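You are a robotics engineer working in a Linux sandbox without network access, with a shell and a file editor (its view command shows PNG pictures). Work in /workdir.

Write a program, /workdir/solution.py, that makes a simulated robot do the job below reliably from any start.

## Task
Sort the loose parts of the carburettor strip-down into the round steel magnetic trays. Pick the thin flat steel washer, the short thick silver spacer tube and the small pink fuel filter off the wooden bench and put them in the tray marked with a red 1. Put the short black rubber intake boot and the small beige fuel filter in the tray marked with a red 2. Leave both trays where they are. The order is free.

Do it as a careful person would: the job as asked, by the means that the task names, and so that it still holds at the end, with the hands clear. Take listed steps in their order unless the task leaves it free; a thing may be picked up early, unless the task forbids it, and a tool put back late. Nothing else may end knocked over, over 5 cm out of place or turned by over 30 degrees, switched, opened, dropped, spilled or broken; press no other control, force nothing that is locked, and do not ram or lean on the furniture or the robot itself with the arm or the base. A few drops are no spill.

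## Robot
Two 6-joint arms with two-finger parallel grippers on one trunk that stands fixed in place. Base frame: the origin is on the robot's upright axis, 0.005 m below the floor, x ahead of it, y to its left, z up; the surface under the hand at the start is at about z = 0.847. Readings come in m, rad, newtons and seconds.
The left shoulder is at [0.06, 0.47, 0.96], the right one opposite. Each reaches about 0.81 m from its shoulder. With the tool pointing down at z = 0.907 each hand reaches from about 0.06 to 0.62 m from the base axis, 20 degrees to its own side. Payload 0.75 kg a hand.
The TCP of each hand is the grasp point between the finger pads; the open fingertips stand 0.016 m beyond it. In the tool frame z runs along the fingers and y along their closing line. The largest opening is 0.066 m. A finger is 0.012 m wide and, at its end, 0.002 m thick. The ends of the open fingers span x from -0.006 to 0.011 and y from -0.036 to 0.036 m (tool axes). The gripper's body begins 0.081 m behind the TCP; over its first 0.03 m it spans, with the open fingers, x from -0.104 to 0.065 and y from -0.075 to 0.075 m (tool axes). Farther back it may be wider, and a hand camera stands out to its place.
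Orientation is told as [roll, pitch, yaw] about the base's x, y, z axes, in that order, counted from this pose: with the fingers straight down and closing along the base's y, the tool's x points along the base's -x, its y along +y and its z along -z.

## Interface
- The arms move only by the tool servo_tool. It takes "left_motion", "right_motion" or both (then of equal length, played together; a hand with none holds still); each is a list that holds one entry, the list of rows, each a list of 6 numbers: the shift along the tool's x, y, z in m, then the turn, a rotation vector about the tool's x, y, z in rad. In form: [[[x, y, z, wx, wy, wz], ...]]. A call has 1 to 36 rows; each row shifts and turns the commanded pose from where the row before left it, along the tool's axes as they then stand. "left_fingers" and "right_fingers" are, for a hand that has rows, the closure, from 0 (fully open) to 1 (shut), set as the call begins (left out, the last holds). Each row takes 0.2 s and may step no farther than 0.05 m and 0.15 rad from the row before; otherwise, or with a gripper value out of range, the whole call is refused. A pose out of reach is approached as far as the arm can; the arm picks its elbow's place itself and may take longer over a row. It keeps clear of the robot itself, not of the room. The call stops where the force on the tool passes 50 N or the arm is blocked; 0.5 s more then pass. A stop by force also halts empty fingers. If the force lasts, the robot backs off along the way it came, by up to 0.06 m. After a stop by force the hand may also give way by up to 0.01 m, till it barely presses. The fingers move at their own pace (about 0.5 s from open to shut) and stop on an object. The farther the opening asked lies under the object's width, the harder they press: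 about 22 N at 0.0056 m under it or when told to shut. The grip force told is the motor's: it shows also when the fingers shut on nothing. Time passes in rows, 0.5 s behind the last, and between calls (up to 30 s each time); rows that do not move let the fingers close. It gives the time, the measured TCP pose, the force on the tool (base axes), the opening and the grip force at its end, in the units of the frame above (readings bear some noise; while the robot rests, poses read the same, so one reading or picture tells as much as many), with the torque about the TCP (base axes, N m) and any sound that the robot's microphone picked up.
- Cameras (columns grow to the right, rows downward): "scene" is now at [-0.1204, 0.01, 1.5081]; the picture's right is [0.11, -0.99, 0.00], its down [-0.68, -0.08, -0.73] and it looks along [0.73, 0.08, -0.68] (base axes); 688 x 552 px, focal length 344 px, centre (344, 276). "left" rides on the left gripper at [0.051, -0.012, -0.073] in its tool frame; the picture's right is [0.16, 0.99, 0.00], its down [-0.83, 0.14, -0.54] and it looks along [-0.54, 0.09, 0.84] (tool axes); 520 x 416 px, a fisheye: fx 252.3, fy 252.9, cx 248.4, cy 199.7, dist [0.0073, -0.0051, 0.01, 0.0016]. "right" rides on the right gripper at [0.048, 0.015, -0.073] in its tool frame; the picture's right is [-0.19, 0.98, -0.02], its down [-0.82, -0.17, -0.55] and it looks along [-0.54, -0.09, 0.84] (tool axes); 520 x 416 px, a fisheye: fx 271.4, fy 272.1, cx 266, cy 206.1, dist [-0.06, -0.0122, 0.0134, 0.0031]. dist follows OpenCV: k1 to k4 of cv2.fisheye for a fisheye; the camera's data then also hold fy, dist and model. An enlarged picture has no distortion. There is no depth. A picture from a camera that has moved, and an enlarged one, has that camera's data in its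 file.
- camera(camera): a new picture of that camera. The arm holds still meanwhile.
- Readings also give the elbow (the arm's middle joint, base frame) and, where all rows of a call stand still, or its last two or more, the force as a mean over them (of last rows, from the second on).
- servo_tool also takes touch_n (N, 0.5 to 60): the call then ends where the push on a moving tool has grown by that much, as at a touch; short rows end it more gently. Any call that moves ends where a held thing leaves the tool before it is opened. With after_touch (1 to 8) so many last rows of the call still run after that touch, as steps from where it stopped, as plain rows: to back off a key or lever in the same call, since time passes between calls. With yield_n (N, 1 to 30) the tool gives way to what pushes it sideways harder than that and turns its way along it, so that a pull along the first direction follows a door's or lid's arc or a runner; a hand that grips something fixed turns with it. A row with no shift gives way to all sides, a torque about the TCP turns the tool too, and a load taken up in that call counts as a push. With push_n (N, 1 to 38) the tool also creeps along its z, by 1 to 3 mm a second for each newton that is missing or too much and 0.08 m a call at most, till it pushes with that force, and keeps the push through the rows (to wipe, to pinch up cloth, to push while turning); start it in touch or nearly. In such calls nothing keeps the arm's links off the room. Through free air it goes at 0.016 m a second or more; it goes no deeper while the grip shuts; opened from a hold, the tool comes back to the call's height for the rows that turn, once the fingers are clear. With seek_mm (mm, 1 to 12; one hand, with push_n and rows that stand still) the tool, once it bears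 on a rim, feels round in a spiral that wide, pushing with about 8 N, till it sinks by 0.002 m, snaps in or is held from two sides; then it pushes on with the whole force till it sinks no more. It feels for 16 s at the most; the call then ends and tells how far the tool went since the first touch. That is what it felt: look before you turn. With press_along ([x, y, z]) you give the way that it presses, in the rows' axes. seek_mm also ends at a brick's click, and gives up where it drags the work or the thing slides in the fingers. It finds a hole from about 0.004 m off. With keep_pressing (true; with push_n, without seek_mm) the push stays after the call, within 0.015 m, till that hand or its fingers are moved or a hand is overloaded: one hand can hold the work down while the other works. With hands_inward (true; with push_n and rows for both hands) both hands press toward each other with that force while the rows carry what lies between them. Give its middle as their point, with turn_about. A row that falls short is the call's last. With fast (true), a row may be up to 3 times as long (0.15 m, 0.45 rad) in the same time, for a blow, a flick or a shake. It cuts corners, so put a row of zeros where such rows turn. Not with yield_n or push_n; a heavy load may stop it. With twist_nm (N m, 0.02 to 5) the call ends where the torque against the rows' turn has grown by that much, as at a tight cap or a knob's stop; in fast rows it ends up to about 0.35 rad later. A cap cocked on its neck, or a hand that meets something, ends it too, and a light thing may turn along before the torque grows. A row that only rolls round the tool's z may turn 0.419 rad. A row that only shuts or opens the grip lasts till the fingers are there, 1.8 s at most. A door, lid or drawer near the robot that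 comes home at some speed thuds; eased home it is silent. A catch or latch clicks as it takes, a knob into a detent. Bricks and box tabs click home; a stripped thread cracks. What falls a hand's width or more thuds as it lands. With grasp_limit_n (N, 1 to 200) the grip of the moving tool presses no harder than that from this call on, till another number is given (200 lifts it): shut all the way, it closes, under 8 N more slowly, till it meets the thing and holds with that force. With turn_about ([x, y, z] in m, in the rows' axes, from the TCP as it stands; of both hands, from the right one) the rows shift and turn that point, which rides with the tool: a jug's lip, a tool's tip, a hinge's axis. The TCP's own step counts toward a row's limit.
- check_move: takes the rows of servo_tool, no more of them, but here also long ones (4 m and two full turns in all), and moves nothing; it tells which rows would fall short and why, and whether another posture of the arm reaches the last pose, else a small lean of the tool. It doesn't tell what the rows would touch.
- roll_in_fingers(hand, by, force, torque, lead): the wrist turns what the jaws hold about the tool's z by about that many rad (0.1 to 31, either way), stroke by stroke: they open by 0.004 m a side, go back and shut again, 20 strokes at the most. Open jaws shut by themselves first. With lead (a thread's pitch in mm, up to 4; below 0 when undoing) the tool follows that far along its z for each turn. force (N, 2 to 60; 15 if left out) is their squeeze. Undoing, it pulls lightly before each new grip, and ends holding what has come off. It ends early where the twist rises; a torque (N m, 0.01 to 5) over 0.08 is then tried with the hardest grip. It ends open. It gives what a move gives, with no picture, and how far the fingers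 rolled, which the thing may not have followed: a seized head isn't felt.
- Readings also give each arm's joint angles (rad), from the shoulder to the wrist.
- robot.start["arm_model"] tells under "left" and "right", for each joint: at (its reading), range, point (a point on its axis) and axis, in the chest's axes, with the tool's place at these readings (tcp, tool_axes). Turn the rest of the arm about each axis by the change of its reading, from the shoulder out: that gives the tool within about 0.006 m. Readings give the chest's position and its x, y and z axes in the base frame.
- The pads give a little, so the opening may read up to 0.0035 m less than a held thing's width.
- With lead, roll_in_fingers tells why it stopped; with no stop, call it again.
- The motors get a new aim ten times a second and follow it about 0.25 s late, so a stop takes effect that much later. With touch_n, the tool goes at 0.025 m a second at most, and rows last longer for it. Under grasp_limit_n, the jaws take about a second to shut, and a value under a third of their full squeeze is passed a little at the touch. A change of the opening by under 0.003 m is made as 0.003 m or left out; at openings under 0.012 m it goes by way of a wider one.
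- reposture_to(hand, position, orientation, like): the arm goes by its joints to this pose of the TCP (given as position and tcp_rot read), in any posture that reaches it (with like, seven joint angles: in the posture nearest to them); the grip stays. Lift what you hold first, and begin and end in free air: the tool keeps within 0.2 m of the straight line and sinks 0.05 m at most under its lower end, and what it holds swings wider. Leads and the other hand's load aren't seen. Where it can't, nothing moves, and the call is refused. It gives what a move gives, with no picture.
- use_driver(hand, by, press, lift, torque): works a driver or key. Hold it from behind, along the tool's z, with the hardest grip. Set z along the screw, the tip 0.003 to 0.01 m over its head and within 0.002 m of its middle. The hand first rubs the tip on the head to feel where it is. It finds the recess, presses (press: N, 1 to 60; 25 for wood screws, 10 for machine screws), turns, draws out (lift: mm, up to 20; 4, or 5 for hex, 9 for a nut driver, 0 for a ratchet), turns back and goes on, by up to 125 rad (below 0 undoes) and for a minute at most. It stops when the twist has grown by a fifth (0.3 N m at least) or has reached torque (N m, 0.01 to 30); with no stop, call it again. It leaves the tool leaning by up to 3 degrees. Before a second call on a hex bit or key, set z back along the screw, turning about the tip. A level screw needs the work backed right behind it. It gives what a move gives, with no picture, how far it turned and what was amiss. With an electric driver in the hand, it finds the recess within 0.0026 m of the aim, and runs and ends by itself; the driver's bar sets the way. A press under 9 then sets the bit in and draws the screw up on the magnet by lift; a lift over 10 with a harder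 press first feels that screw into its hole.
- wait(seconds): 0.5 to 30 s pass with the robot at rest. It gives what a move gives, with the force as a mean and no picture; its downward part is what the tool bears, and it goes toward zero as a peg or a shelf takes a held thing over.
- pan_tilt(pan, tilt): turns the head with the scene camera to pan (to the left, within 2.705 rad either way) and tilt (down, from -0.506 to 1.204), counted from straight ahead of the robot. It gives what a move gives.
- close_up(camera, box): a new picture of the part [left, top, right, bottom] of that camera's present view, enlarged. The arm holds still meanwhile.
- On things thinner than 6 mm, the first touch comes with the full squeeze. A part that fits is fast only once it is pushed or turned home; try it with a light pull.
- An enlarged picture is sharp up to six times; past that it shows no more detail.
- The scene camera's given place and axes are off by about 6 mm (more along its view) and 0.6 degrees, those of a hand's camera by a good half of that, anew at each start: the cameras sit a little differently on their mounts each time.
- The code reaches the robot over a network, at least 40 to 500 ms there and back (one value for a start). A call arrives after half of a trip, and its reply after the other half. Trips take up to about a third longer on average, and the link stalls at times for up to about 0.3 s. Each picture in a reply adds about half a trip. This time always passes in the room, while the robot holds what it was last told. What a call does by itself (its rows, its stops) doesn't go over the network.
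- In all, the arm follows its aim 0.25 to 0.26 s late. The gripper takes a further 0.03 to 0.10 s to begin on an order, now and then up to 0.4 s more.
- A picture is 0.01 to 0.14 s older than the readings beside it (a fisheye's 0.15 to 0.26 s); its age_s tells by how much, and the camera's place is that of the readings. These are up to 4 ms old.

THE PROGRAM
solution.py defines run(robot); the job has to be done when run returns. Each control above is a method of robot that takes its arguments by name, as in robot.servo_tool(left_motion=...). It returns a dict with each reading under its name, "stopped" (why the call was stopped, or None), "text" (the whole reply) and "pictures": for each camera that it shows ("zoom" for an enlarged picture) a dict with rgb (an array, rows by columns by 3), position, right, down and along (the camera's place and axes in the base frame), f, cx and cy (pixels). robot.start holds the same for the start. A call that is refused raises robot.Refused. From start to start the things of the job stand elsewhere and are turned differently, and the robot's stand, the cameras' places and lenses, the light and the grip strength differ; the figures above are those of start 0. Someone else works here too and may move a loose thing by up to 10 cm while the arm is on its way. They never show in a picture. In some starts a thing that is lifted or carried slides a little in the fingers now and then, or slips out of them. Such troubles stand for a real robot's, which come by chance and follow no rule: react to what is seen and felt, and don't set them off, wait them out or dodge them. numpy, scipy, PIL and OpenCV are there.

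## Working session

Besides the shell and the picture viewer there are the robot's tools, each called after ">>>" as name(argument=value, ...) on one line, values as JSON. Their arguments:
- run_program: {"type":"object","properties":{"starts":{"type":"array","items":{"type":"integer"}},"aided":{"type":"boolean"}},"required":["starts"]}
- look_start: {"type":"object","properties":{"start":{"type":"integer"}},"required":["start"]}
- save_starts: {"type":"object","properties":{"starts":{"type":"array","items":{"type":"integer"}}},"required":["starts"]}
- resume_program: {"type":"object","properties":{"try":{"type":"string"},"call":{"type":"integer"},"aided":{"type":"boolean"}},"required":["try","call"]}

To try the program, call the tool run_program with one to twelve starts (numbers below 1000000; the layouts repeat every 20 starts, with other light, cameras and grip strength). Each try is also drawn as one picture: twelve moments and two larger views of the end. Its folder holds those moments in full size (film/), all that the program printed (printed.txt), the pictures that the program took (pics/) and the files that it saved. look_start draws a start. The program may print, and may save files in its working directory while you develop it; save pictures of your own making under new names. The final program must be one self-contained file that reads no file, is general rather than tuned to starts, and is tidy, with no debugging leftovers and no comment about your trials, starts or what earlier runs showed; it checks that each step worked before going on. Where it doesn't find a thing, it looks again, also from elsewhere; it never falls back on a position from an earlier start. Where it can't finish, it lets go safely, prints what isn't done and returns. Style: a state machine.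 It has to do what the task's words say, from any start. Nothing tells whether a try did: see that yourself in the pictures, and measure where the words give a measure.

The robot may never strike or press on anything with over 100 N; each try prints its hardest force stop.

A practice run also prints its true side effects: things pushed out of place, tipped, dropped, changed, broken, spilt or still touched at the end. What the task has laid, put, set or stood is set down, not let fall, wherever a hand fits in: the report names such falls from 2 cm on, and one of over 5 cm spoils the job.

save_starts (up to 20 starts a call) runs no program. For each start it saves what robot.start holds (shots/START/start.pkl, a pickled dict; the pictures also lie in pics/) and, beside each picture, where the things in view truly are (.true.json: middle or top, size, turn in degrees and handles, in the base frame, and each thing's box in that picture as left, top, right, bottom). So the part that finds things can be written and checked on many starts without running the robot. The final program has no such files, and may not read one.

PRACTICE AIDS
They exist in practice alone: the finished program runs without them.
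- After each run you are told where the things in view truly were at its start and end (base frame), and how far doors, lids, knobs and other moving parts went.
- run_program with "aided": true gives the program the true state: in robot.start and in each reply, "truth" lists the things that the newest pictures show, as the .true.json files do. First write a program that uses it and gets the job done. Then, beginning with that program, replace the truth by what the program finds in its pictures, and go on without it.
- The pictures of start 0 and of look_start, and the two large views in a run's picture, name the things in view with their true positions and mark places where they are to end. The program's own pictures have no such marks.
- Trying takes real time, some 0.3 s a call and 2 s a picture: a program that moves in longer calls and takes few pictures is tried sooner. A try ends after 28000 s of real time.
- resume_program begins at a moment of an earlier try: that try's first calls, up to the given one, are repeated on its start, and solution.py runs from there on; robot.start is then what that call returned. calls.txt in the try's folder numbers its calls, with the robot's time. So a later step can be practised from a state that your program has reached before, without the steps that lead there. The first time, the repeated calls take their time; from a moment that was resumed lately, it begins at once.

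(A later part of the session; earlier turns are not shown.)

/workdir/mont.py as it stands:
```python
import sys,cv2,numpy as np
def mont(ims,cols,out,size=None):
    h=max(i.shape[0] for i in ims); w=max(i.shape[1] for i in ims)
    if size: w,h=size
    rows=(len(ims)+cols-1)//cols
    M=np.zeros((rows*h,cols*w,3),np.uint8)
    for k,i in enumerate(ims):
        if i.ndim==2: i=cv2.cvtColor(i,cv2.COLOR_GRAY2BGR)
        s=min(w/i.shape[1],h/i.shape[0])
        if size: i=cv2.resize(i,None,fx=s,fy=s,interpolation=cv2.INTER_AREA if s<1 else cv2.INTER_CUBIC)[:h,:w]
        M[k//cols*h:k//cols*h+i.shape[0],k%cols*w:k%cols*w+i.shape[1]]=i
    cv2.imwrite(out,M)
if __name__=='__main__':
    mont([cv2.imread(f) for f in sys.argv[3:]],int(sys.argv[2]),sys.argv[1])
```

```bash
cd /workdir && cat src/50_survey.py src/60_plan.py
```

```text
def hidden_by(arm, pose, eye, rays):
    """Which of these rays from eye meet the arm when its hand is at pose."""
    elbow, wrist = arm.elbow(pose), arm.wrist(pose)
    balls = [(arm.shoulder - 0.1 * UP, 0.11), (pose.place([0, 0, -0.11]), 0.135), (pose.place([0, 0, -0.02]), 0.08)]
    balls += zip(np.linspace(arm.shoulder, elbow, 8), np.linspace(0.06, 0.1, 8))
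    balls += zip(np.linspace(elbow, wrist, 8), [0.065] * 8)
    rays = rays / np.linalg.norm(rays, axis=-1, keepdims=True)
    return np.any([rays @ (centre - eye) > np.sqrt(max((centre - eye) @ (centre - eye) - radius ** 2, 0))
                   for centre, radius in balls], axis=0)


class Survey:
    """A sharp picture of the bench, pieced together from enlargements while the arms keep out of the way."""

    def __init__(self, robot, arms, picture):
        self.robot, self.arms = robot, arms
        self.overview = View.of(picture)
        height, width = self.overview.valid.shape
        self.pixels = np.dstack(np.meshgrid(np.arange(width), np.arange(height)))
        self.rays = self.overview.rays(self.pixels)
        self.zoom = min(6, round(1500 / picture["f"]))
        lens = self.overview.lens * [[self.zoom], [self.zoom], [1]]
        lens[:2, 2] += (self.zoom - 1) / 2
        self.seen = np.zeros((height, width), bool)
        self.view = View(self.enlarged(self.overview.rgb), lens, self.overview.axes, self.overview.position)

    def enlarged(self, image):
        return image.repeat(self.zoom, axis=0).repeat(self.zoom, axis=1)

    def interest(self, heights, breadth):
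        """How much each pixel matters: the bench within reach does, most of all straight ahead of the head."""
        facing = bearing(self.overview.axes[2])
        weight = 0
        for z in heights:
            ground = self.overview.at_height(self.pixels, z)
            reach = np.min([distance(ground, arm.shoulder) for arm in self.arms], axis=0)
            ahead, aside = np.moveaxis((ground - self.overview.position) @ about_z(facing)[:, :2], -1, 0)
            wanted = (0.2 < reach) & (reach < 0.82) & (ahead > 0.3) & (np.abs(aside) < 1.8 * breadth)
            weight = weight + wanted * ahead ** 2 * np.exp(-0.5 * (aside / breadth) ** 2)
        return weight / max(weight.sum(), 1e-9)

    def parking(self, arm, wanted, z):
        """The pose at height z in which an arm hides least of what is wanted."""
        poses = [arm.from_polar(azimuth, 0.28, z) for azimuth in arm.side * np.arange(0, 1.7, 0.4)]
        behind = bearing(arm.shoulder - self.overview.position)
        if abs(behind - bearing(self.overview.axes[2])) < 0.75:
            poses += [arm.from_polar(behind + way * 1.45, 0.42, z, lean_y=-0.2) for way in (-arm.side, arm.side)]
        hidden = [16 * wanted[::4, ::4][hidden_by(arm, pose, self.overview.position, self.rays[::4, ::4])].sum() for pose in poses]
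        return poses[np.argmin(hidden + 0.002 * np.arange(len(poses)))]

    def clear_of(self, poses):
        return ~np.any([hidden_by(arm, pose, self.overview.position, self.rays) for arm, pose in zip(self.arms, poses)], axis=0)

    def take(self, interest, z, enough):
        """Goes on, with the hands at height z, until another posture would show less than enough more."""
        for _ in range(3):
            wanted = interest * ~self.seen
            poses = [self.parking(arm, wanted, z) for arm in self.arms]
            if wanted[self.clear_of(poses)].sum() < enough:
                break
            for arm, pose in zip(self.arms, poses):
                arm.park(pose)
            self.add_tiles(wanted, enough / 4)
        self.view.valid = self.enlarged(self.seen).astype(np.uint8)
        return self.view

    def add_tiles(self, wanted, least):
        clear = self.clear_of([arm.read for arm in self.arms])
        whole = self.robot.camera(camera="scene")["pictures"]["scene"]["rgb"]
        wanted = wanted * clear
        height, width = np.array(clear.shape) // self.zoom
        while wanted.sum() > least:
            top = min(np.searchsorted(wanted.sum(axis=1).cumsum(), least / 2), clear.shape[0] - height)
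            band = wanted[top:top + height].sum(axis=0).cumsum()
            left = min(np.searchsorted(band, min(least, band[-1]) / 4), clear.shape[1] - width)
            box = np.s_[top:top + height, left:left + width]
            if wanted[box].sum() > least:
                corners = [int(edge) for edge in (left, top, left + width, top + height)]
                tile = View.of(self.robot.close_up(camera="scene", box=corners)["pictures"]["zoom"])
                self.paste(tile, box, whole[box], clear[box] & ~self.seen[box])
            wanted[:top] = wanted[top:top + height, :left + width] = 0

    def paste(self, tile, box, reference, new):
        """Lays the new part of a tile into the picture, as bright as the same box of the whole view."""
        large = tuple(slice(self.zoom * span.start, self.zoom * span.stop) for span in box)
        warp = (self.view.lens @ np.linalg.inv(tile.lens))[:2] - [[0, 0, large[1].start], [0, 0, large[0].start]]
        mask = self.enlarged(new)
        rgb = cv2.warpAffine(tile.rgb, warp, mask.shape[::-1], flags=cv2.INTER_CUBIC, borderMode=cv2.BORDER_REPLICATE)
        small = cv2.resize(rgb, new.shape[::-1], interpolation=cv2.INTER_AREA)
        gain = np.median((reference + 1.0) / (small + 1.0), axis=(0, 1))
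        self.view.rgb[large][mask] = np.clip(rgb[mask] * gain, 0, 255)
        self.seen[box] |= new


def bench_height(scene, arm):
    """The height at which the scene camera's map of the wood puts the hand as high as it is read; or None."""
    view, eye = arm.look(), scene.position[2]
    z = max(np.arange(0.76, 1.07, 0.03), key=lambda z: len(match_grain(scene, view, z, 0.003, 0.075)[0]))
    for _ in range(4):
        found = localise(scene, view, z, 0.075)
        if found is None:
            return None
        arm.correct(found)
        if abs(arm.shift[2]) < 0.003:
            break
        z = eye - (eye - z) * (eye - arm.read.position[2]) / (eye - arm.pose.position[2])
    return z


PITCHES = np.radians(np.arange(0, 51, 5))
TWISTS = np.radians(np.arange(-90, 91, 15))
NOTHING = np.zeros((0, 3))


@dataclass(frozen=True, eq=False)
class Hold:
    """A hand's pose at a part where it is taken or set down, the part's width there and the fingers' play beside it."""

    arm: Arm
    pose: Pose
    part: Part
    width: float
    play: float
    cost: float

    @property
    def opening(self):
        return min(self.width + 2 * self.play, MAX_OPENING)

    @property
    def pitch(self):
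        return np.arccos(np.clip(-self.pose.axes[2, 2], -1, 1))

    @property
    def closing(self):
        return bearing(self.pose.axes[:, 1])

    @property
    def load(self):
        """The part's surface in the tool frame."""
        return (self.part.hull() - self.pose.position) @ self.pose.axes


def hand_axes(closing, pitch):
    """The tool's axes when it closes level along this bearing and leans with its camera's side down."""
    return about_z(closing - np.pi / 2) @ turned_by([0, -pitch, 0]) @ FINGERS_DOWN


def viewing_pose(pose, z):
    """A pose at height z from which the hand's camera sees past the fingers what lies under pose."""
    return pose.at_height(z).moved(0.03 * np.cross(UP, pose.axes[:, 1]))


def strain(arm, pose):
    """How awkward a pose is for an arm; infinite beyond its reach."""
    reading = arm.reading_for(pose)
    _, radius, _, lean_x, lean_y, twist = arm.to_polar(reading)
    span = np.linalg.norm(arm.wrist(reading) - arm.shoulder)
    if span > WRIST_SPAN - 0.002 or radius < 0.15 or abs(twist) > 2.2:
        return np.inf
    return np.sum(np.square([max(0, span - 0.53) / 0.03, max(0, 0.25 - radius) / 0.04, lean_x / 0.4, lean_y / 0.45, twist / 1.2]))


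def clash(bench, pose, opening, floor, name=None, load=NOTHING):
    """How badly the hand and its load crowd anything that rises above floor, but the named part."""
    points = pose.place(np.concatenate([*finger_points(opening), HAND_BODY, load]))
    things = [*bench.trays.values(), *(part for part in bench.parts.values() if part.name != name)]
    around = np.column_stack([heading(np.arange(6) * np.pi / 3), -np.ones(6)])
    cost = 0
    for margin, weight in ((0, 20), (0.003, 4), (0.007, 1)):
        near = (points[:, None] + margin * around).reshape(-1, 3)
        depth = max(np.max(thing.top_over(near) - np.maximum(near[:, 2], floor), initial=0) for thing in things) if things else 0
        cost += weight * (np.sqrt(depth / 0.005) + np.sqrt(bench.clutter.intrusion(near) / 0.05))
    return cost


def cheapest(bench, holds, loaded=False):
    """The best of these holds once it counts what they would touch; None if none is within reach."""
    best = None
    for hold in sorted(holds, key=lambda hold: hold.cost)[:400]:
        if hold.cost >= (best.cost if best else np.inf):
            break
        cost = hold.cost + clash(bench, hold.pose, hold.opening, hold.part.base, hold.part.name, hold.load if loaded else NOTHING)
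        if best is None or cost < best.cost:
            best = replace(hold, cost=cost)
    return best


def ways_to_close(arm, part):
    """Bearings along which the fingers can close on a part, each with the part's yaw once held, its width and a cost."""
    if part.upright:
        square = bearing(part.xy - arm.shoulder[:2]) + np.pi / 2
        return [(square + twist, square + twist - (0 if part.flat else np.pi / 2), 2 * part.radius, 0) for twist in TWISTS]
    across = [(part.yaw + side + skew, part.yaw + skew, 2 * part.radius, (skew / 0.18) ** 2)
              for side, skew in product((-np.pi / 2, np.pi / 2), (0, -0.2, 0.2, -0.4, 0.4))]
    by_ends = [(part.yaw + side, part.yaw, part.length + 2 * part.spigot, 7 if part.spigot else 3) for side in (0, np.pi)]
    return across + by_ends


def grip_point(part, pitch):
    """The point of the tool frame that lies at the part's centre when the fingers hold it.

    A flat part is pinched with the fingertips on the bench, and a standing one above what sticks out at its foot.
    """
    if part.flat:
        x, held_at, tips_at = min(0.004, 0.013 * pitch), part.height / 2, 0
    elif part.upright:
        x, held_at, tips_at = 0, 0.7 * part.height, 0.4 * part.height
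    else:
        x, held_at, tips_at = 0, part.height / 2, 0.003
    depth = (held_at - tips_at - (0.005 - x) * np.sin(pitch)) / np.cos(pitch)
    return FINGERTIP + [x, 0, -depth] + (held_at - part.height / 2) * np.array([np.sin(pitch), 0, np.cos(pitch)])


def tilt_cost(part, tilt):
    """The cost of setting a part down tilted by this much; a standing one would topple."""
    return (tilt / (0.07 if part.upright and not part.flat else 0.25)) ** 2


def reach_over(arm, point):
    """For each pitch, the hand's pose at a point with its fingers leaning away from the shoulder."""
    return [Pose(point, hand_axes(bearing(point - arm.shoulder) + np.pi / 2, pitch)) for pitch in PITCHES]


def plan_grip(bench, arms, part, goal):
    """The best hold on a part for an arm that can also bring it to the point goal."""
    holds = []
    for arm in arms:
        at_goal = np.array([strain(arm, pose) for pose in reach_over(arm, goal)])
        for pitch, (closing, yaw, width, cost) in product(PITCHES, ways_to_close(arm, part)):
            axes = hand_axes(closing, pitch)
            pose = Pose(part.centre - axes @ grip_point(part, pitch), axes)
            cost += strain(arm, pose) + np.min(at_goal + tilt_cost(part, PITCHES - pitch)) + part.flat * (pitch / 0.2) ** 2
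            holds += [Hold(arm, pose, replace(part, yaw=yaw), width, play, cost + tight) for play, tight in ((0.008, 0), (0.004, 2))]
    return cheapest(bench, holds)


def tray_spots(tray, yaw):
    """Places in a tray with their costs: best to one side of the middle, which leaves room for the next part."""
    offsets = [(0, 0.02, 0), (0.012, 0.02, 0.6), (-0.012, 0.02, 0.6), (0, 0.026, 1), (0, 0.008, 2), (0.024, 0, 3)]
    return [(tray.xy + side * about_z(yaw)[:2, :2] @ [along, across], cost)
            for side, (along, across, cost) in product((-1, 1), offsets)]


def plan_release(bench, grip, floor, spots):
    """The best hold for setting a held part down at height floor. spots gives places and costs for a yaw of the part."""
    arm, load, holds = grip.arm, grip.load, []
    square = bearing(np.mean([xy for xy, _ in spots(0)], axis=0) - arm.shoulder[:2]) + np.pi / 2
    for pitch, closing in product(PITCHES, square + TWISTS):
        axes, yaw = hand_axes(closing, pitch), grip.part.yaw + closing - grip.closing
        lowest = np.min(np.concatenate([load, FINGER]) @ axes[2])
        for xy, cost in spots(yaw):
            pose = Pose(np.append(xy - axes[:2] @ load.mean(axis=0), floor - lowest), axes)
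            cost += strain(arm, pose) + tilt_cost(grip.part, pitch - grip.pitch)
            holds.append(Hold(arm, pose, replace(grip.part, xy=xy, base=floor, yaw=yaw, score=0), grip.width, 0.003, cost))
    return cheapest(bench, holds, loaded=True)


def safe_height(bench, arm, pose, name, load):
    """The least height, from that of pose up, at which the hand clears everything on its way there."""
    for z in pose.position[2] + np.arange(0, 0.16, 0.03):
        start, end = (arm.to_polar(each.at_height(z - SAG)) for each in (arm.pose, pose))
        way = [arm.from_polar(*polar) for polar in np.linspace(start, end, 20)]
        if max(clash(bench, each, MAX_OPENING, bench.z, name, load) for each in way) < 3:
            break
    return z
```

```bash
cd /workdir && cat src/70_job.py
```

```text
GRIP_FORCE = 10
MOST_APPROACHES = 8
HOVER = 0.085


class State(Enum):
    SURVEY = auto()
    MEASURE = auto()
    CHOOSE = auto()
    SEARCH = auto()
    APPROACH = auto()
    GRASP = auto()
    CARRY = auto()
    RELEASE = auto()
    CHECK = auto()
    FINISH = auto()
    DONE = auto()


class Job:
    """The state machine. Each state has a method of its name, which returns the next state."""

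    def __init__(self, robot):
        self.robot = robot
        self.arms = [Arm(robot, name) for name in HANDS]
        self.top = np.clip(max(arm.read.position[2] for arm in self.arms), 1.15, 1.21)
        self.scene = self.bench = self.grip = self.place = None
        self.entered, self.approaches = Counter(), Counter()
        self.surveyed, self.handing_over, self.breadth = False, False, 0.35

    def run(self):
        state = State.SURVEY
        while state is not State.DONE:
            self.entered[state] += 1
            state = getattr(self, state.name.lower())()

    def survey(self):
        """Maps the bench with the scene camera."""
        survey = Survey(self.robot, self.arms, self.robot.start["pictures"]["scene"])
        interest = survey.interest([self.bench.z] if self.bench else [0.83, 0.99], self.breadth)
        self.scene, self.surveyed = survey.take(interest, self.top, 0.01 / self.breadth), True
        if self.bench is None:
            return State.MEASURE
        self.bench.note_scene(self.scene)
        return State.CHOOSE

    def measure(self):
        """Finds the bench's height from where a hand's camera and the scene camera see the same wood."""
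        middle = self.scene.at_height(self.scene.lens[:2, 2], 0.9)
        for swing, arm in product((0, 0.4, -0.4), sorted(self.arms, key=lambda arm: distance(arm.shoulder, middle))):
            self.make_room(arm)
            aim = arm.from_polar(bearing(middle - arm.shoulder) + swing, 0.36, self.top, lean_y=-0.3)
            arm.follow([aim, aim])
            arm.calibrate()
            z = bench_height(self.scene, arm)
            if z is not None:
                self.bench = Bench(self.scene, z, [arm.shoulder for arm in self.arms])
                self.bench.note_scene(self.scene)
                return State.CHOOSE
        return State.FINISH

    def choose(self):
        """Picks the next part and the hold on it, or decides to look again."""
        bench = self.bench
        for name in self.unsorted():
            if name in bench.parts and KINDS[name].tray in bench.trays and self.approaches[name] < MOST_APPROACHES:
                if self.plan(bench.parts[name], self.arms):
                    return State.APPROACH
        if not self.surveyed:
            return State.SURVEY
        missing = any(name not in bench.parts for name in KINDS) or any(digit not in bench.trays for digit in TRAYS)
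        return State.SEARCH if missing and self.entered[State.SEARCH] < 3 else State.FINISH

    def search(self):
        """Looks with the hands' cameras for what the scene camera doesn't show, first behind the trays."""
        bench, eye = self.bench, self.scene.position[:2]
        spots = [bench.trays[digit].xy + 0.06 * heading(bearing(bench.trays[digit].xy - eye)) for digit in TRAYS if digit in bench.trays]
        spots += [bench.middle + about_z(bearing(self.scene.axes[2]))[:2, :2] @ [ahead, aside]
                  for ahead, aside in product((-0.12, 0.05), (0.3, 0.1, -0.1, -0.3))]
        known = len(bench.parts) + len(bench.trays)
        for xy in spots:
            view = self.look_down_on(xy)
            if view:
                bench.note_trays(view, xy, 0.25)
                for name in [name for name in KINDS if name not in bench.parts]:
                    self.spot(self.viewer, view, name)
            if len(bench.parts) + len(bench.trays) > known:
                return State.CHOOSE
        self.breadth *= 1.5
        return State.SURVEY

    def approach(self):
        """Goes over the part and makes sure that it is still there."""
        arm, bench, name = self.grip.arm, self.bench, self.grip.part.name
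        self.approaches[name] += 1
        self.surveyed = False
        if not self.travel(arm, viewing_pose(self.grip.pose, bench.z + HOVER)):
            return State.CHOOSE
        arm.calibrate()
        view = self.localise(arm, 0.05) or arm.look()
        if not (self.confirm(arm, name) or self.spot(arm, view, name)):
            return State.SURVEY
        moved = distance(bench.parts[name].xy, self.grip.part.xy) > 0.02
        return State.GRASP if not moved and self.plan(bench.parts[name], [arm]) else State.CHOOSE

    def grasp(self):
        """Takes a last look from just above the part, closes on it and lifts it."""
        grip, bench = self.grip, self.bench
        arm, part = grip.arm, grip.part
        arm.go(grip.pose.at_height(bench.z + HOVER), opening=grip.opening)
        if arm.settle(grip.pose.moved(0.03 * UP)):
            self.localise(arm, 0.02)
            seen = self.confirm(arm, part.name)
            if seen and (part.upright or abs(wrapped(seen.yaw - part.yaw, np.pi)) < 0.6):
                pose = grip.pose.moved(seen.centre - part.centre)
                if arm.lower(pose.moved(0.004 * part.flat * UP)) < 0.005:
                    if part.flat:
                        arm.bear_down()
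                    arm.rest(6, opening=0, grasp_limit_n=GRIP_FORCE)
                    arm.go(pose.moved(0.025 * UP), step=0.008)
                    if self.holding():
                        return State.CARRY
                    arm.lower(pose.moved(0.002 * UP))
        self.let_go(arm, grip.opening)
        return State.CHOOSE

    def carry(self):
        """Brings the part over its tray, and plans its place there by what the hand's camera shows."""
        arm, bench, name = self.grip.arm, self.bench, self.grip.part.name
        self.place = self.plan_place()
        arrived = self.travel(arm, viewing_pose(self.place.pose, self.carrying_height()), self.grip)
        if not self.holding():
            return self.lost()
        self.sure_of_height = self.localise(arm, 0.04) is not None
        if arrived and not self.handing_over:
            self.inspect_tray(arm, KINDS[name].tray)
        self.place = self.plan_place()
        self.travel(arm, self.place.pose.at_height(self.carrying_height()), self.grip)
        return State.RELEASE if self.holding() else self.lost()

    def release(self):
        """Sets the part down and lets go of it."""
        arm, place = self.place.arm, self.place
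        arm.settle(place.pose.moved(0.03 * UP))
        if not self.holding():
            return self.lost()
        gap = 0.0005 if self.sure_of_height else 0.008
        if arm.lower(place.pose.moved(gap * UP)) + gap > 0.004:
            arm.bear_down()
        self.bench.parts[place.part.name] = place.part
        self.let_go(arm, place.opening)
        return State.CHOOSE if self.handing_over else State.CHECK

    def check(self):
        """Looks whether the part lies in its tray."""
        arm, bench, name = self.place.arm, self.bench, self.place.part.name
        pose = viewing_pose(self.place.pose, bench.z + HOVER + 0.02)
        arm.go(pose, pose, opening=MAX_OPENING)
        self.inspect_tray(arm, KINDS[name].tray)
        return State.CHOOSE if bench.parts[name].score else State.SURVEY

    def finish(self):
        for arm in self.arms:
            arm.follow([arm.aim.at_height(self.top)], opening=MAX_OPENING)
        for name in self.unsorted():
            print(f"Not done: the {name} is not in tray {KINDS[name].tray}.")
        return State.DONE

    def unsorted(self):
        return [name for name in KINDS if not (self.bench and self.bench.is_sorted(name))]

    def plan(self, part, arms):
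        """Plans the hold on a part. If no arm reaches both it and its tray, it is first laid where both arms reach."""
        tray = self.bench.trays[KINDS[part.name].tray]
        self.grip = plan_grip(self.bench, arms, part, np.append(tray.xy, tray.floor + 0.02))
        self.handing_over = self.grip is None and len(arms) > 1 and distance(part.xy, self.between_arms()) > 0.15
        if self.handing_over:
            self.grip = plan_grip(self.bench, arms, part, self.between_arms())
        return self.grip is not None

    def between_arms(self):
        return np.array([0.42, 0, self.bench.z + 0.02])

    def plan_place(self):
        """Where to set the held part down; back where it was if nowhere else will do."""
        bench, grip = self.bench, self.grip
        if self.handing_over:
            place = plan_release(bench, grip, bench.z, lambda yaw: bench.free_spots(self.between_arms()))
        else:
            tray = bench.trays[KINDS[grip.part.name].tray]
            place = plan_release(bench, grip, tray.floor, lambda yaw: tray_spots(tray, yaw))
        return place or grip

    def carrying_height(self):
        """The TCP's height at which the held part passes over a tray's rim."""
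        return self.bench.z + 0.06 + self.place.pose.position[2] - self.place.part.base

    def holding(self):
        return 0.55 * self.grip.width < self.grip.arm.opening < self.grip.width + 0.005

    def lost(self):
        self.let_go(self.grip.arm, MAX_OPENING)
        return State.SURVEY

    def let_go(self, arm, opening):
        arm.rest(4, opening=opening)
        arm.go(arm.pose.at_height(max(arm.pose.position[2], self.bench.z + HOVER)), step=0.015)

    def make_room(self, arm):
        """Takes the other arm to its own side."""
        other, = (each for each in self.arms if each is not arm)
        if other.aim.position[2] < self.top - 0.02 or other.side * other.to_polar(other.aim)[0] < 0.3:
            other.park(other.from_polar(0.4 * other.side, 0.28, self.top))

    def travel(self, arm, pose, grip=None):
        """Takes a hand, and what it holds by grip, over everything on the way to pose. Tells whether it got there."""
        self.make_room(arm)
        if arm.aim.position[2] > self.top - 0.02:
            arm.follow([arm.from_polar(arm.to_polar(pose)[0], 0.3, self.top)])
        z = min(safe_height(self.bench, arm, pose, *((grip.part.name, grip.load) if grip else (None, NOTHING))), self.top - 0.04)
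        arm.go(arm.pose.at_height(max(z, arm.pose.position[2])), pose.at_height(z), pose, pose, step=0.02 if grip else 0.03)
        return arm.is_at(pose, 0.045)

    def look_down_on(self, xy):
        point = np.append(xy, self.bench.z + 0.02)
        options = [(strain(arm, pose), arm, pose) for arm in self.arms for pose in reach_over(arm, point)]
        cost, self.viewer, pose = min(options, key=lambda option: option[0])
        if np.isfinite(cost) and self.travel(self.viewer, viewing_pose(pose, self.bench.z + 0.14)):
            self.viewer.rest(opening=MAX_OPENING)
            return self.localise(self.viewer, 0.05)
        return None

    def localise(self, arm, slack):
        """Corrects an arm's pose by what its camera sees of the wood. Returns that view, or None."""
        view = localise(self.scene, arm.look(), self.bench.z, slack)
        if view:
            arm.correct(view)
            cast = cast_against(self.scene, view, self.bench.z)
            view.remove_cast(cast)
            arm.cast = arm.cast + cast
        return view

    def confirm(self, arm, name, guess=None):
        """Looks closely at where a part is thought to be, and enters it if it is there."""
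        guess = guess or self.bench.parts[name]
        part = self.bench.confirm(arm.look_at(guess.centre), guess)
        if part:
            self.bench.parts[name] = part
        return part

    def spot(self, arm, view, name):
        """Looks for a part anywhere in a hand's view, and then closely at what is most like it."""
        bench = self.bench
        likely = list(bench.candidates_on_wood(Plan(view, arm.pose.position, 0.22, bench.z, 0.0015), name))
        for tray in bench.trays.values():
            if distance(tray.xy, arm.pose.position) < 0.15:
                likely += bench.candidates_in(tray, view, name)
        likely.sort(key=lambda part: -part.score)
        return any(self.confirm(arm, name, guess) for guess in likely[:3] if guess.score > 0.3)

    def inspect_tray(self, arm, digit):
        """Enters where a tray and the parts in it now are."""
        bench, tray = self.bench, self.bench.trays[digit]
        inside = [part for part in bench.parts.values() if tray.holds(part.xy)]
        view = arm.look_at(np.append(tray.xy, tray.floor), 0.09)
        seen = fit_tray(view, tray, 0.03, [tray.size])
        if seen.score > 0.35:
            bench.trays[digit] = tray = replace(tray, xy=seen.xy)
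        for part in inside:
            found = bench.confirm(view, part) or convincing(bench.candidates_in(tray, view, part.name))
            bench.parts[part.name] = found or part


def run(robot):
    Job(robot).run()
```

```bash
cd /workdir && ls runs | tail -5 && ls runs/008_start0 && cat runs/008_start0/log.txt | cut -c1-200 | head -150
```

```text
007_start0
007_start10
007_start14
007_start8
008_start0
calls.txt
film
film.png
log.txt
pics
printed.txt
scene1.pkl
scene2.pkl
solution.py
views.pkl
== survey -> MEASURE 
  cal left [ 0.4  0.6 -2.2] 0.98
== measure -> CHOOSE z0.839 s0.96 1234 wash0.65@0.596,0.256 pink0.59@0.469,0.263 spac0.62@0.645,0.215 beig0.78@0.400,-0.151 boot0.77@0.437,-0.069
== choose -> APPROACH l washer p10 tw0 r0.545 w17+8 c1.5
  travel True [-2.7 -0.1  1.8][ 0.5  0.3 -0.1] lag[-2.7 -0.1  1.8] F[-16.4, 7.7, 0.1]
  loc [ 4.2  5.1 -4.3][ 0.4  0.2 -0.2] wrist [ 6.7  4.2 -4.2]
  confirm 0 washer True 0.84 [-0.3 -1.1]
== approach -> GRASP l washer p10 tw-0 r0.545 w17+8 c1.4
  settle True [-2.   0.3 -6.5][-0.2  0.6  0.2] lag[-0.4  0.1 -9.3] F[4.9, -1.5, -1.0]
  loc [ 0.7 -0.2 -0.9][ 0.1  0.1 -0.1] wrist [ 1.2 -0.3 -0.8]
  confirm 1 washer True 0.83 [-0.1  0. ]
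  lower 48.4 [-0.7 -0.8 -1.6][ 0.2 -0.1  0.2] lag[ 0.9 -2.3  4.2] F[-7.8, 3.1, 2.7]
  bear [ 0.1  0.  -0.5][-0.   0.  -0.2] lag[ 0.9 -2.3  0. ] F[-2.9, 1.1, 8.3]
== grasp -> CARRY opening 0.0151
  travel True [ -0.9   0.3 -21.9][ 0.   1.6 -0.2] lag[ -0.9   0.3 -21.9] F[16.2, -14.5, -1.0]
  loc [-1.3 -5.8 -0.5][ 0.4 -0.  -0.1] wrist [-4.1 -2.4 -0.6]
  travel True [-1.1 -2.  -5.4][ 0.3 -0.3 -0.4] lag[-1.1 -2.  -5.4] F[-17.0, 15.8, -3.4]
== carry -> RELEASE l washer p10 tw-0 r0.527 w17+3 c0.1 opening 0.0151
  settle True [ 0.8 -0.   2. ][0.  0.3 0.2] lag[-0.3 -2.  -3.5] F[-4.7, 3.7, 2.4]
  lower 65.1 [2.  1.6 1.3][ 0.1 -0.4 -0.1] lag[4.2 1.1 0.5] F[4.8, -4.7, 9.1]
== release -> CHECK 
  confirm 2 washer True 0.63 [1.5 1.4]
== check -> CHOOSE 0.63 moved 2
== choose -> APPROACH l pink filter p5 tw77 r0.454 w20+8 c2.1
  travel True [  0.9  -2.  -18.2][-0.9  0.4  0.2] lag[  0.9  -2.  -18.2] F[15.1, -9.8, -3.7]
  loc [1.3 0.9 0.1][-0.   0.5  0.1] wrist [2.8 1.2 0.3]
  confirm 3 pink filter True 0.58 [1.8 2.7]
== approach -> GRASP l pink filter p5 tw77 r0.455 w21+8 c2.1
  settle True [-0.4  0.1 -2.3][-0.4  0.  -0.1] lag[ 0.1 -1.4 -6.7] F[0.8, -1.4, 0.9]
  loc [ 0.   1.2 -0.4][-0.  -0.1 -0. ] wrist [ 0.5  0.7 -0.4]
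  confirm 4 pink filter True 0.55 [-0.3 -0.7]
  lower 83.6 [-0.1  0.2 -1. ][ 0.1 -0.1 -0.1] lag[ 0.8 -0.3 -2.8] F[-2.8, 3.7, 4.2]
== grasp -> CARRY opening 0.0196
  travel True [-1.9  1.7 -5.4][-0.1  0.  -0.3] lag[-1.9  1.7 -5.4] F[-7.2, 9.3, 0.5]
  loc [-0.6 -2.1  0.6][-0.5 -0.   0.1] wrist [-3.4 -2.1  0.6]
  confirm 5 washer False 0.36 [ 1.  -0.5]
  travel True [-1.   1.5 -4.8][ 0.2 -0.  -0.1] lag[-1.   1.5 -4.8] F[-14.6, 17.6, -3.2]
== carry -> RELEASE l pink filter p15 tw18 r0.536 w21+3 c1.1 opening 0.0196
  settle True [-0.6 -0.7 -1.6][-0.2 -0.1 -0. ] lag[ 0.8  0.8 -1.9] F[3.9, -4.0, 6.2]
  lower 99.8 [ 0.7 -1.6  1.2][ 0.   0.1 -0.1] lag[ 1.5 -0.8 -0.7] F[1.1, -2.7, 5.5]
!! stop 102.7 the arm fell short [-0.3, 0.8, -7.9]
== release -> CHECK 
  confirm 6 washer True 0.67 [1.9 0.9]
  confirm 7 pink filter False 0.46 [3.5 0.5]
== check -> CHOOSE 0.50 moved 3
== choose -> APPROACH l spacer p25 tw-21 r0.557 w32+8 c5.0
  travel True [-0.8 -2.3 24.9][ 0.4 -0.6 -0.5] lag[-0.8 -2.3 24.9] F[1.0, -1.4, 4.1]
  loc [3.1 6.1 2.6][-1.6 -0.1  0.3] wrist [1.1 0.7 2.5]
  confirm 8 spacer True 0.81 [-0.4 -0.1]
== approach -> GRASP l spacer p25 tw-23 r0.558 w32+8 c5.0
  settle False [ 0.4 -1.  12.5][0.1 0.1 0. ] lag[ 1.2 -2.4 24.5] F[8.4, -4.4, 4.0]
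== grasp -> CHOOSE opening 0.0473
!! grasp space -> CHOOSE
== choose -> APPROACH l spacer p25 tw-23 r0.558 w32+8 c5.0
  travel True [-0.6 -1.4  3.5][ 0.8  1.6 -0.6] lag[-0.6 -1.4  3.5] F[22.9, -9.5, 1.0]
  loc [ 0.4 -0.  -0.4][ 0.1 -0.2 -0.1] wrist [ 0.1  0.5 -0.6]
  confirm 9 spacer True 0.80 [ 0.2 -0.3]
== approach -> GRASP l spacer p25 tw-23 r0.558 w32+8 c5.0
  settle True [-1.5 -1.1  8.1][0.2 0.6 0.1] lag[ 0.8 -1.3 20.1] F[10.8, -4.3, 3.9]
  loc [ 0.4  0.3 -0.4][-0.   0.1  0.1] wrist [ 0.6 -0.1 -0.3]
  confirm 10 spacer True 0.83 [0.6 0.1]
stop 129.7 stopped in row 2 (left hand): the force on the tool changed by as much as was asked; the commanded pose now li [8.1, -2.6, 1.7]
stop 131.7 stopped in row 2 (left hand): the force on the tool changed by as much as was asked; the commanded pose now li [11.4, -5.5, 2.3]
stop 132.9 stopped in row 2 (left hand): the force on the tool changed by as much as was asked; the commanded pose now li [3.8, -1.6, 0.8]
stop 134.1 stopped in row 2 (left hand): the force on the tool changed by as much as was asked; the commanded pose now li [6.6, -0.9, 1.4]
  lower 134.1 [-1.3  0.6 11.3][-0.1  0.1 -0.1] lag[ 0.1  0.1 23.3] F[6.6, -0.9, 1.4]
== grasp -> CHOOSE opening 0.0473
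!! grasp space -> CHOOSE
== choose -> APPROACH l spacer p25 tw-24 r0.559 w32+8 c5.0
  travel True [ 0.9 -0.8  9.9][ 0.5  1.1 -0.6] lag[ 0.9 -0.8  9.9] F[24.3, -9.5, 1.7]
  loc [-0.6 -0.2  0.5][0. 0. 0.] wrist [-0.5  0.   0.6]
  confirm 11 spacer True 0.80 [-1.   0.1]
== approach -> GRASP l spacer p25 tw-24 r0.558 w32+8 c5.0
!! stop 142.6 the arm fell short [4.3, -1.9, 4.3]
  settle True [ 0.6 -0.  -0.2][-0.   0.2  0. ] lag[ 3.   0.5 -0.2] F[4.1, -1.6, 6.0]
  loc [ 0.5  0.4 -1. ][-0.1 -0.  -0.1] wrist [ 0.3 -0.  -1.1]
  confirm 12 spacer True 0.81 [ 0.1 -0. ]
  lower 146.4 [ 0.7 -1.6 -0.6][ 0.3 -0.   0.2] lag[ 3.7 -1.  -0.8] F[5.4, -2.3, 8.2]
== grasp -> CARRY opening 0.0316
  travel True [  2.2   1.8 -25. ][-1.4  0.3  0.5] lag[  2.2   1.8 -25. ] F[16.9, -20.2, -1.4]
!! noloc space (0.04,)
  confirm 13 washer True 0.67 [3.5 3.4]
  confirm 14 pink filter False 0.35 [6.1 2.4]
  travel True [-1.  -0.8 -6.7][-0.3 -0.2  0. ] lag[-1.  -0.8 -6.7] F[-14.6, 15.6, -1.7]
== carry -> RELEASE l spacer p20 tw64 r0.545 w32+3 c3.5 opening 0.0316
  settle True [ 1.7  0.1 -0.9][ 0.2 -0.1  0.1] lag[ 4.3 -1.1 -3. ] F[-1.4, 2.2, 2.4]
  lower 163.2 [-1.3 -0.3  0.9][0.1 0.2 0.2] lag[ 3.  -1.4 -2.1] F[2.8, -3.7, 4.7]
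  bear [ 0.3  0.4 -6.7][0. 0. 0.] lag[ 3.4 -1.   0. ] F[2.7, -3.8, 4.8]
== release -> CHECK 
  confirm 15 washer True 0.66 [0.  0.2]
  confirm 16 pink filter True 0.58 [7.2 2.5]
  confirm 17 spacer True 0.68 [15.1  8. ]
== check -> CHOOSE 0.68 moved 17
== choose -> APPROACH r beige filter p20 tw-16 r0.399 w21+8 c2.0
  travel True [ 0.  -0.1  5.4][-0.7 -0.2  0.5] lag[ 0.  -0.1  5.4] F[4.0, 1.2, 7.1]
  cal right [ 2.8  0.9 -6.4] 0.93
  loc [18.5 -8.9 -7. ][ 1.4 -1.2 -3. ] wrist [13.2  9.4 -8.5]
  confirm 18 beige filter True 0.72 [-0.4  0.2]
== approach -> GRASP r beige filter p15 tw-14 r0.415 w20+8 c1.4
  settle True [ 0.1 -0.  -0.3][ 0.1 -0.1  0.3] lag[1.4 0.4 4.8] F[3.4, 3.3, 6.0]
  loc [-0.4 -0.6 -0.9][-0.   0.1 -0.1] wrist [ 0.4 -0.6 -0.8]
  confirm 19 beige filter True 0.68 [ 0.1 -0.1]
  lower 191.3 [0.6 0.1 0.6][ 0.2  0.  -0.1] lag[2.  0.5 5.3] F[3.7, 2.7, 6.7]
== grasp -> CARRY opening 0.0196
  travel True [-2.6  1.6 -3.1][-0.7  0.4  0.4] lag[-2.6  1.6 -3.1] F[-18.8, -9.3, -2.7]
  loc [ 1.7 -2.8 -1.3][0.9 0.8 0.8] wrist [ 2.7  2.4 -0.3]
  travel True [-1.2  0.4 -3.1][-0.9  0.7  0.2] lag[-1.2  0.4 -3.1] F[-22.7, -11.4, -4.7]
== carry -> RELEASE r beige filter p20 tw-15 r0.549 w20+3 c0.8 opening 0.0196
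  settle True [-0.4  0.3 -1. ][0.1 0.1 0.2] lag[ 0.4  0.6 -0.4] F[5.4, 2.3, 4.9]
  lower 207.1 [0.4 1.  0.1][ 0.2 -0.1 -0.3] lag[1.5 2.2 2.2] F[5.7, 4.5, 5.7]
== release -> CHECK 
  confirm 20 beige filter True 0.51 [ 5.  -0.2]
== check -> CHOOSE 0.51 moved 5
== choose -> APPROACH r boot p20 tw-0 r0.483 w37+8 c1.4
  travel True [ -0.4  -0.6 -12.5][-0.3  1.6  0.5] lag[ -0.4  -0.6 -12.5] F[13.1, 13.9, -0.2]
  loc [0.1 3.3 0.7][-0.5 -0.9 -0.4] wrist [-3.2 -1.1 -0.4]
  confirm 21 boot True 0.81 [-0.3 -1.1]
== approach -> GRASP r boot p20 tw-0 r0.482 w37+8 c1.4
  settle True [ 0.8 -2.2 -1.5][0.2 0.  0.1] lag[1.3 0.1 2.9] F[2.1, 2.5, 3.5]
  loc [0.4 0.4 0.1][ 0.  -0.   0.1] wrist [-0.2  0.6  0.1]
  confirm 22 boot True 0.79 [-0.1  0.2]
  lower 221.8 [-0.2  0.1 -1.4][ 0.2  0.1 -0.2] lag[1.7 0.4 4.8] F[-3.2, -3.5, 2.0]
stop 226.7 stopped in row 3 (right hand): the force on the tool changed by as much as was asked; the commanded pose now l [-11.0, -11.5, -3.1]
  lower 228.7 [1.1 0.  0.3][-0.1 -0.2  0.1] lag[ -5.3   2.3 -11.7] F[6.7, 6.9, 2.6]
!! stop 231.5 the arm fell short [-1.8, -2.2, -9.1]
== grasp -> CHOOSE opening 0.0534
!! grasp boot -> CHOOSE
== choose -> APPROACH r boot p20 tw-0 r0.482 w37+8 c1.4
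  travel True [-9.3  4.9  7.4][-0.7  3.3  0.5] lag[-9.3  4.9  7.4] F[13.7, 14.9, 1.1]
  loc [-0.6 -1.1  0. ][ 0.1 -0.1  0.1] wrist [ 0.  -1.2 -0.1]
  confirm 23 boot True 0.82 [-1.8  3.3]
== approach -> GRASP r boot p20 tw0 r0.483 w37+8 c1.5
  settle True [-0.6 -0.7  3.8][0.1 0.1 0. ] lag[-9.6  6.7 15.8] F[6.9, 8.4, 4.2]
  loc [0.6 1.  0. ][ 0.   0.1 -0. ] wrist [-0.2  1.4  0.2]
  confirm 24 boot True 0.79 [0.4 0.2]
  lower 247.8 [-0.4  0.8  5.1][-0.1  0.4 -0. ] lag[-11.4   4.5  17.1] F[-5.1, -7.1, -0.3]
== grasp -> CHOOSE opening 0.0534
!! grasp boot -> CHOOSE
== choose -> APPROACH r boot p20 tw0 r0.483 w37+8 c1.4
  travel True [-9.7  4.4  5.8][-0.8  3.2  0.5] lag[-9.7  4.4  5.8] F[12.9, 15.2, 1.0]
  loc [-0.6 -0.7  0.3][-0. -0.  0.] wrist [ 0.1 -1.1  0.2]
  confirm 25 boot True 0.83 [-0.4 -0.1]
== approach -> GRASP r boot p20 tw-0 r0.483 w37+8 c1.5
  settle True [0.2 0.3 3.8][-0.1  0.  -0.1] lag[-9.8  7.  15.8] F[6.2, 6.8, 3.9]
  loc [ 0.9  0.9 -0.2][-0.1  0.1 -0. ] wrist [ 0.2  1.3 -0.2]
  confirm 26 boot True 0.79 [0.2 0. ]
stop 263.0 stopped in row 2 (right hand): the force on the tool changed by as much as was asked; the commanded pose now l [4.9, 3.6, 0.8]
  lower 266.9 [-0.7 -0.5  8.2][0.2 0.1 0.3] lag[-0.9  4.6 20.2] F[-11.8, -12.3, -3.0]
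== grasp -> CHOOSE opening 0.0534
!! grasp boot -> CHOOSE
```

```bash
cd /workdir && cat vw.py dev.py && head -c 2500 runs/008_start0/calls.txt
```

```text
from dev import *
def views(d):
    out=[]
    for v,q,T,P,z in pickle.load(open(d+'/views.pkl','rb')):
        v=View(**dict(v,rgb=cv2.imdecode(v['rgb'],1),valid=cv2.imdecode(v['valid'],0)))
        B=Bench(v,z,[np.array([.06,.47,.96]),np.array([.06,-.47,.96])]); B.trays={k:Tray(**t) for k,t in T.items()}; B.parts={k:Part(**t) for k,t in P.items()}
        out.append((v,Part(**q),B))
    return out
def show(k,v,q,B):
    im=v.rgb[:,:,::-1].copy(); im[v.valid==0]=im[v.valid==0]//2+np.uint8([60,0,0])
    for t,c in [(q,(0,255,0))]+[(t,(0,0,255)) for t in B.trays.values()]:
        for p in v.project(t.outline(v.position)[0]):
            if abs(p).max()<2000: cv2.circle(im,tuple(p.round().astype(int)),1,c,-1)
    cv2.putText(im,f'{k} {q.name[:5]} {q.score:.2f}',(4,28),0,1,(255,0,0),2); return im
if __name__=='__main__':
    V=views(sys.argv[1]); ks=[int(k) for k in sys.argv[2:]] or range(len(V))
    mont([show(k,*V[k]) for k in ks],min(5,len(ks)),'v/a.png',(320,320))
import pickle,glob,sys,time
for f in sorted(glob.glob("/workdir/src/*.py")): exec(compile(open(f).read(),f,"exec"))
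from mont import mont
def load(d):
    D=pickle.load(open(d+'/data.pkl','rb'))
    png,K,R,C,seen=D['mosaic']; M=cv2.imdecode(png,1)
    D['view']=View(M,K,R,C,cv2.resize(seen.astype(np.uint8),M.shape[1::-1],interpolation=cv2.INTER_NEAREST))
    D['h']=[t for t in D['truth'] if t['name']=='spacer'][0]['foot_top_z'][0]; D['name']=d.split('start')[-1]
    return D
DIRS=sorted(glob.glob('/workdir/runs/00[57]_start*'),key=lambda d:int(d.split('start')[-1]))
def true_parts(D):
    v=D['view']; out={}
    fl=sorted({tuple(t['centre']):t for t in D['truth'] if t['name']=='fuel filter'}.values(),key=lambda t:v.project(t['centre'])[0])
    if len(fl)==2: out['pink filter'],out['beige filter']=fl
    for a,b in(('washer','steel washer'),('spacer','spacer'),('boot','intake boot')):
        for t in D['truth']:
            if t['name']==b: out[a]=t
    return out
def draw(v,p,half=.04,txt=None):
    e=Edges(v,p.centre,half,half/100); im=e.view.rgb[:,:,::-1].copy()
    for q in e.trace(p)[0]: cv2.circle(im,tuple((q*8).round().astype(int)),6,(0,255,0),-1,shift=3)
    cv2.putText(im,txt or f'{p.score:.2f} s{p.size:.2f}',(2,14),0,.5,(255,0,0),2); return im
CACHE=pickle.load(open('/workdir/v/cache.pkl','rb'))
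STANCES=[('beige filter',False),('spacer',False),('spacer',True),('boot',True),('boot',False),('washer',True)]
def prep(D):
    v=D['view']; D['trays']=trays=[Tray(**t) for a,t in CACHE[D['name']]['trays']] if D['name'] in CACHE else find_trays(v,v.position[:2]+0.75*heading(bearing(v.axes[2])),.7,D['h'])
    v.remove_cast(np.median(np.concatenate([Plan(v,t.xy,.03,t.floor,.002).colour for t in trays]),axis=(0,1))[1:])
    D['size']=np.median([t.size for t in trays]); return D
1 5.3 s servo_tool
2 10.5 s servo_tool
3 10.6 s camera
4 10.7 s close_up
5 10.8 s close_up
6 10.9 s close_up
7 11.0 s close_up
8 11.2 s close_up
9 11.3 s close_up
10 11.4 s close_up
11 11.5 s close_up
12 13.4 s servo_tool
13 14.5 s servo_tool
14 14.6 s camera
15 14.7 s close_up
16 14.8 s close_up
17 15.0 s close_up
18 16.2 s servo_tool
19 17.4 s servo_tool
20 17.5 s camera
21 19.3 s servo_tool
22 22.3 s servo_tool
23 23.6 s servo_tool
24 23.7 s close_up
25 23.9 s close_up
26 34.2 s servo_tool
27 37.6 s servo_tool
28 37.6 s close_up
29 38.7 s close_up
30 39.6 s servo_tool
31 40.9 s servo_tool
32 41.9 s servo_tool
33 42.9 s servo_tool
34 43.8 s servo_tool
35 43.9 s close_up
36 44.4 s close_up
37 46.0 s servo_tool
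38 47.2 s servo_tool
39 48.4 s servo_tool
40 50.1 s servo_tool
41 53.3 s servo_tool
42 54.4 s servo_tool
43 58.2 s servo_tool
44 58.2 s close_up
45 58.9 s close_up
46 60.7 s servo_tool
47 61.6 s servo_tool
48 64.0 s servo_tool
49 65.1 s servo_tool
50 66.7 s servo_tool
51 68.0 s servo_tool
52 69.2 s servo_tool
53 69.2 s close_up
54 73.2 s servo_tool
55 73.2 s close_up
56 74.3 s close_up
57 75.5 s servo_tool
58 76.6 s servo_tool
59 77.6 s servo_tool
60 78.5 s servo_tool
61 79.5 s servo_tool
62 79.6 s close_up
63 80.3 s close_up
64 82.4 s servo_tool
65 83.6 s servo_tool
66 86.5 s servo_tool
67 87.7 s servo_tool
68 92.3 s servo_tool
69 92.3 s close_up
70 93.2 s close_up
71 95.9 s servo_tool
72 96.8 s servo_tool
73 97.8 s servo_tool
74 99.8 s servo_tool
75 101.3 s servo_tool
76 102.7 s servo_tool
77 103.9 s servo_tool
78 104.0 s close_up
79 108.0 s servo_tool
80 108.2 s close_up
81 109.5 s close_up
82 110.6 s servo_tool
83 112.2 s servo_tool
84 113.1 s servo_tool
85 114.1 s servo_tool
86 115.1 s servo_tool
87 116.4 s servo_tool
88 117.8 s servo_tool
89 119.2 s servo_tool
90 119.3 s close_up
91 120.3 s close_up
92 121.4 s servo_tool
93 122.9 s servo_tool
94 123.9 s servo_tool
95 124.8 s servo_tool
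96 125.8 s servo_tool
97 125.9 s close_up
98 126.5 s close_up
99 128.6 s servo_tool
100 129.7 s servo_tool
101 130.7 s servo_tool
102 131.7 s servo_tool
103 132.9 s servo_tool
104 134.1 s servo_tool
105 135.7 s servo_tool
106 137.5 s servo_tool
107 138.9 s servo_tool
108 138.9 s close_up
109 140.0 s close_up
110 141.0 s servo_tool
111 142.6 s servo_tool
112 143.7 s servo_tool
113 143.8 s close_up
114 144.3 s close_up
115 146.4 s servo_tool
116 149.4 s servo_tool
117 150.7 s servo_tool
118 155.6 s servo_tool
119 155.7 s close_up
120 155.8 s close_up
121 159.5 s s
```

```bash
cd /workdir && sed -n 150,260p runs/008_start0/log.txt | grep -v -e '  loc' -e confirm -e travel | cut -c1-170; grep -rhoa "commanded pose now[^\[]*\[\?[^;]\{0,200\}" runs/*/printed.txt runs/*/log.txt 2>/dev/null | cut -c1-300 | sort | uniq | head -12
```

```text
!! grasp boot -> CHOOSE
== choose -> APPROACH r boot p20 tw0 r0.483 w37+8 c1.4
== approach -> GRASP r boot p20 tw0 r0.483 w37+8 c1.4
  settle True [-0.   0.3  8.7][-0.   0.2  0.2] lag[ 3.1  3.9 20.7] F[6.6, 6.9, 4.5]
  lower 285.8 [ 0.1  0.6 10.9][-0.2 -0.   0.2] lag[-0.9  4.8 22.9] F[-9.4, -9.2, 0.6]
== grasp -> CHOOSE opening 0.0534
!! grasp boot -> CHOOSE
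== choose -> APPROACH r boot p20 tw-0 r0.483 w37+8 c1.4
== approach -> GRASP r boot p20 tw-0 r0.483 w37+8 c1.4
  settle True [-0.2 -0.1  7.4][ 0.1 -0.1 -0. ] lag[ 2.9  2.8 19.4] F[8.4, 7.5, 4.2]
  lower 305.0 [ 1.2 -0.6 11.5][-0.  -0.3 -0.1] lag[ 1.6  4.  23.5] F[-5.7, -7.4, 0.4]
== grasp -> CHOOSE opening 0.0534
!! grasp boot -> CHOOSE
== choose -> APPROACH r boot p20 tw0 r0.483 w37+8 c1.4
== approach -> GRASP r boot p20 tw0 r0.483 w37+8 c1.4
  settle True [-1.2  1.1 11.4][-0.1  0.4 -0.1] lag[ 2.7  4.8 23.4] F[1.6, 2.4, 3.0]
  lower 324.4 [-0.4  0.1 11.3][ 0. -0. -0.] lag[ 0.3  6.2 23.3] F[-4.0, -2.5, 2.4]
== grasp -> CHOOSE opening 0.0534
!! grasp boot -> CHOOSE
== choose -> APPROACH r boot p20 tw0 r0.483 w37+8 c1.4
== approach -> GRASP r boot p20 tw0 r0.483 w37+8 c1.4
  settle True [-0.   1.2  6.5][-0.  -0.2 -0.4] lag[ 1.8  4.2 18.5] F[8.3, 9.1, 3.1]
stop 339.7 stopped in row 2 (right hand): the force on the tool changed by as much as was asked; the commanded pose now l [9.4, 10.5, 2.4]
stop 341.9 stopped in row 2 (right hand): the force on the tool changed by as much as was asked; the commanded pose now l [-1.8, -0.6, -0.8]
  lower 343.9 [-0.7  0.9 11. ][-0.2 -0.1  0. ] lag[-1.8  1.1 23. ] F[-11.9, -12.4, -2.4]
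== grasp -> CHOOSE opening 0.0534
!! grasp boot -> CHOOSE
== choose -> APPROACH r boot p20 tw0 r0.483 w37+8 c1.4
== approach -> GRASP r boot p20 tw0 r0.483 w37+8 c1.4
!! stop 352.0 the arm fell short [3.6, 3.0, 6.5]
  settle True [ 0.2  0.1 -0.7][ 0.1  0.1 -0.6] lag[ 4.   0.5 -0.4] F[3.2, 3.7, 5.5]
  lower 356.1 [0.1 1.3 0.2][ 0.1 -0.3 -0.1] lag[ 4.2  1.9 -0.3] F[3.9, 3.4, 6.5]
== grasp -> CARRY opening 0.0369
== carry -> RELEASE r boot p20 tw-2 r0.556 w37+3 c1.9 opening 0.0369
  settle True [1.3 1.7 0.7][-0.1 -0.  -0.2] lag[ 2.9  5.5 -6.3] F[9.4, 6.4, 5.4]
  lower 372.0 [-0.1 -1.8  0.4][ 0.1 -0.4  0.3] lag[ 4.   2.4 -1.3] F[0.3, -0.1, 6.3]
== release -> CHECK 
== check -> CHOOSE 0.77 moved 2
== choose -> SURVEY 
== survey -> CHOOSE z0.839 s0.96 1234 wash0.73@0.470,0.090 pink0.59@0.473,0.057 spac0.67@0.508,0.097 beig0.55@0.619,-0.193 boot0.76@0.598,-0.158
== choose -> FINISH 
== finish -> DONE 
commanded pose now l [-1.8, -0.6, -0.8]
commanded pose now l [-11.0, -11.5, -3.1]
commanded pose now l [4.9, 3.6, 0.8]
commanded pose now l [9.4, 10.5, 2.4]
commanded pose now li [11.4, -5.5, 2.3]
commanded pose now li [3.8, -1.6, 0.8]
commanded pose now li [6.6, -0.9, 1.4]
commanded pose now li [8.1, -2.6, 1.7]
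commanded pose now lies on the row's line, as far along as the tool got
```

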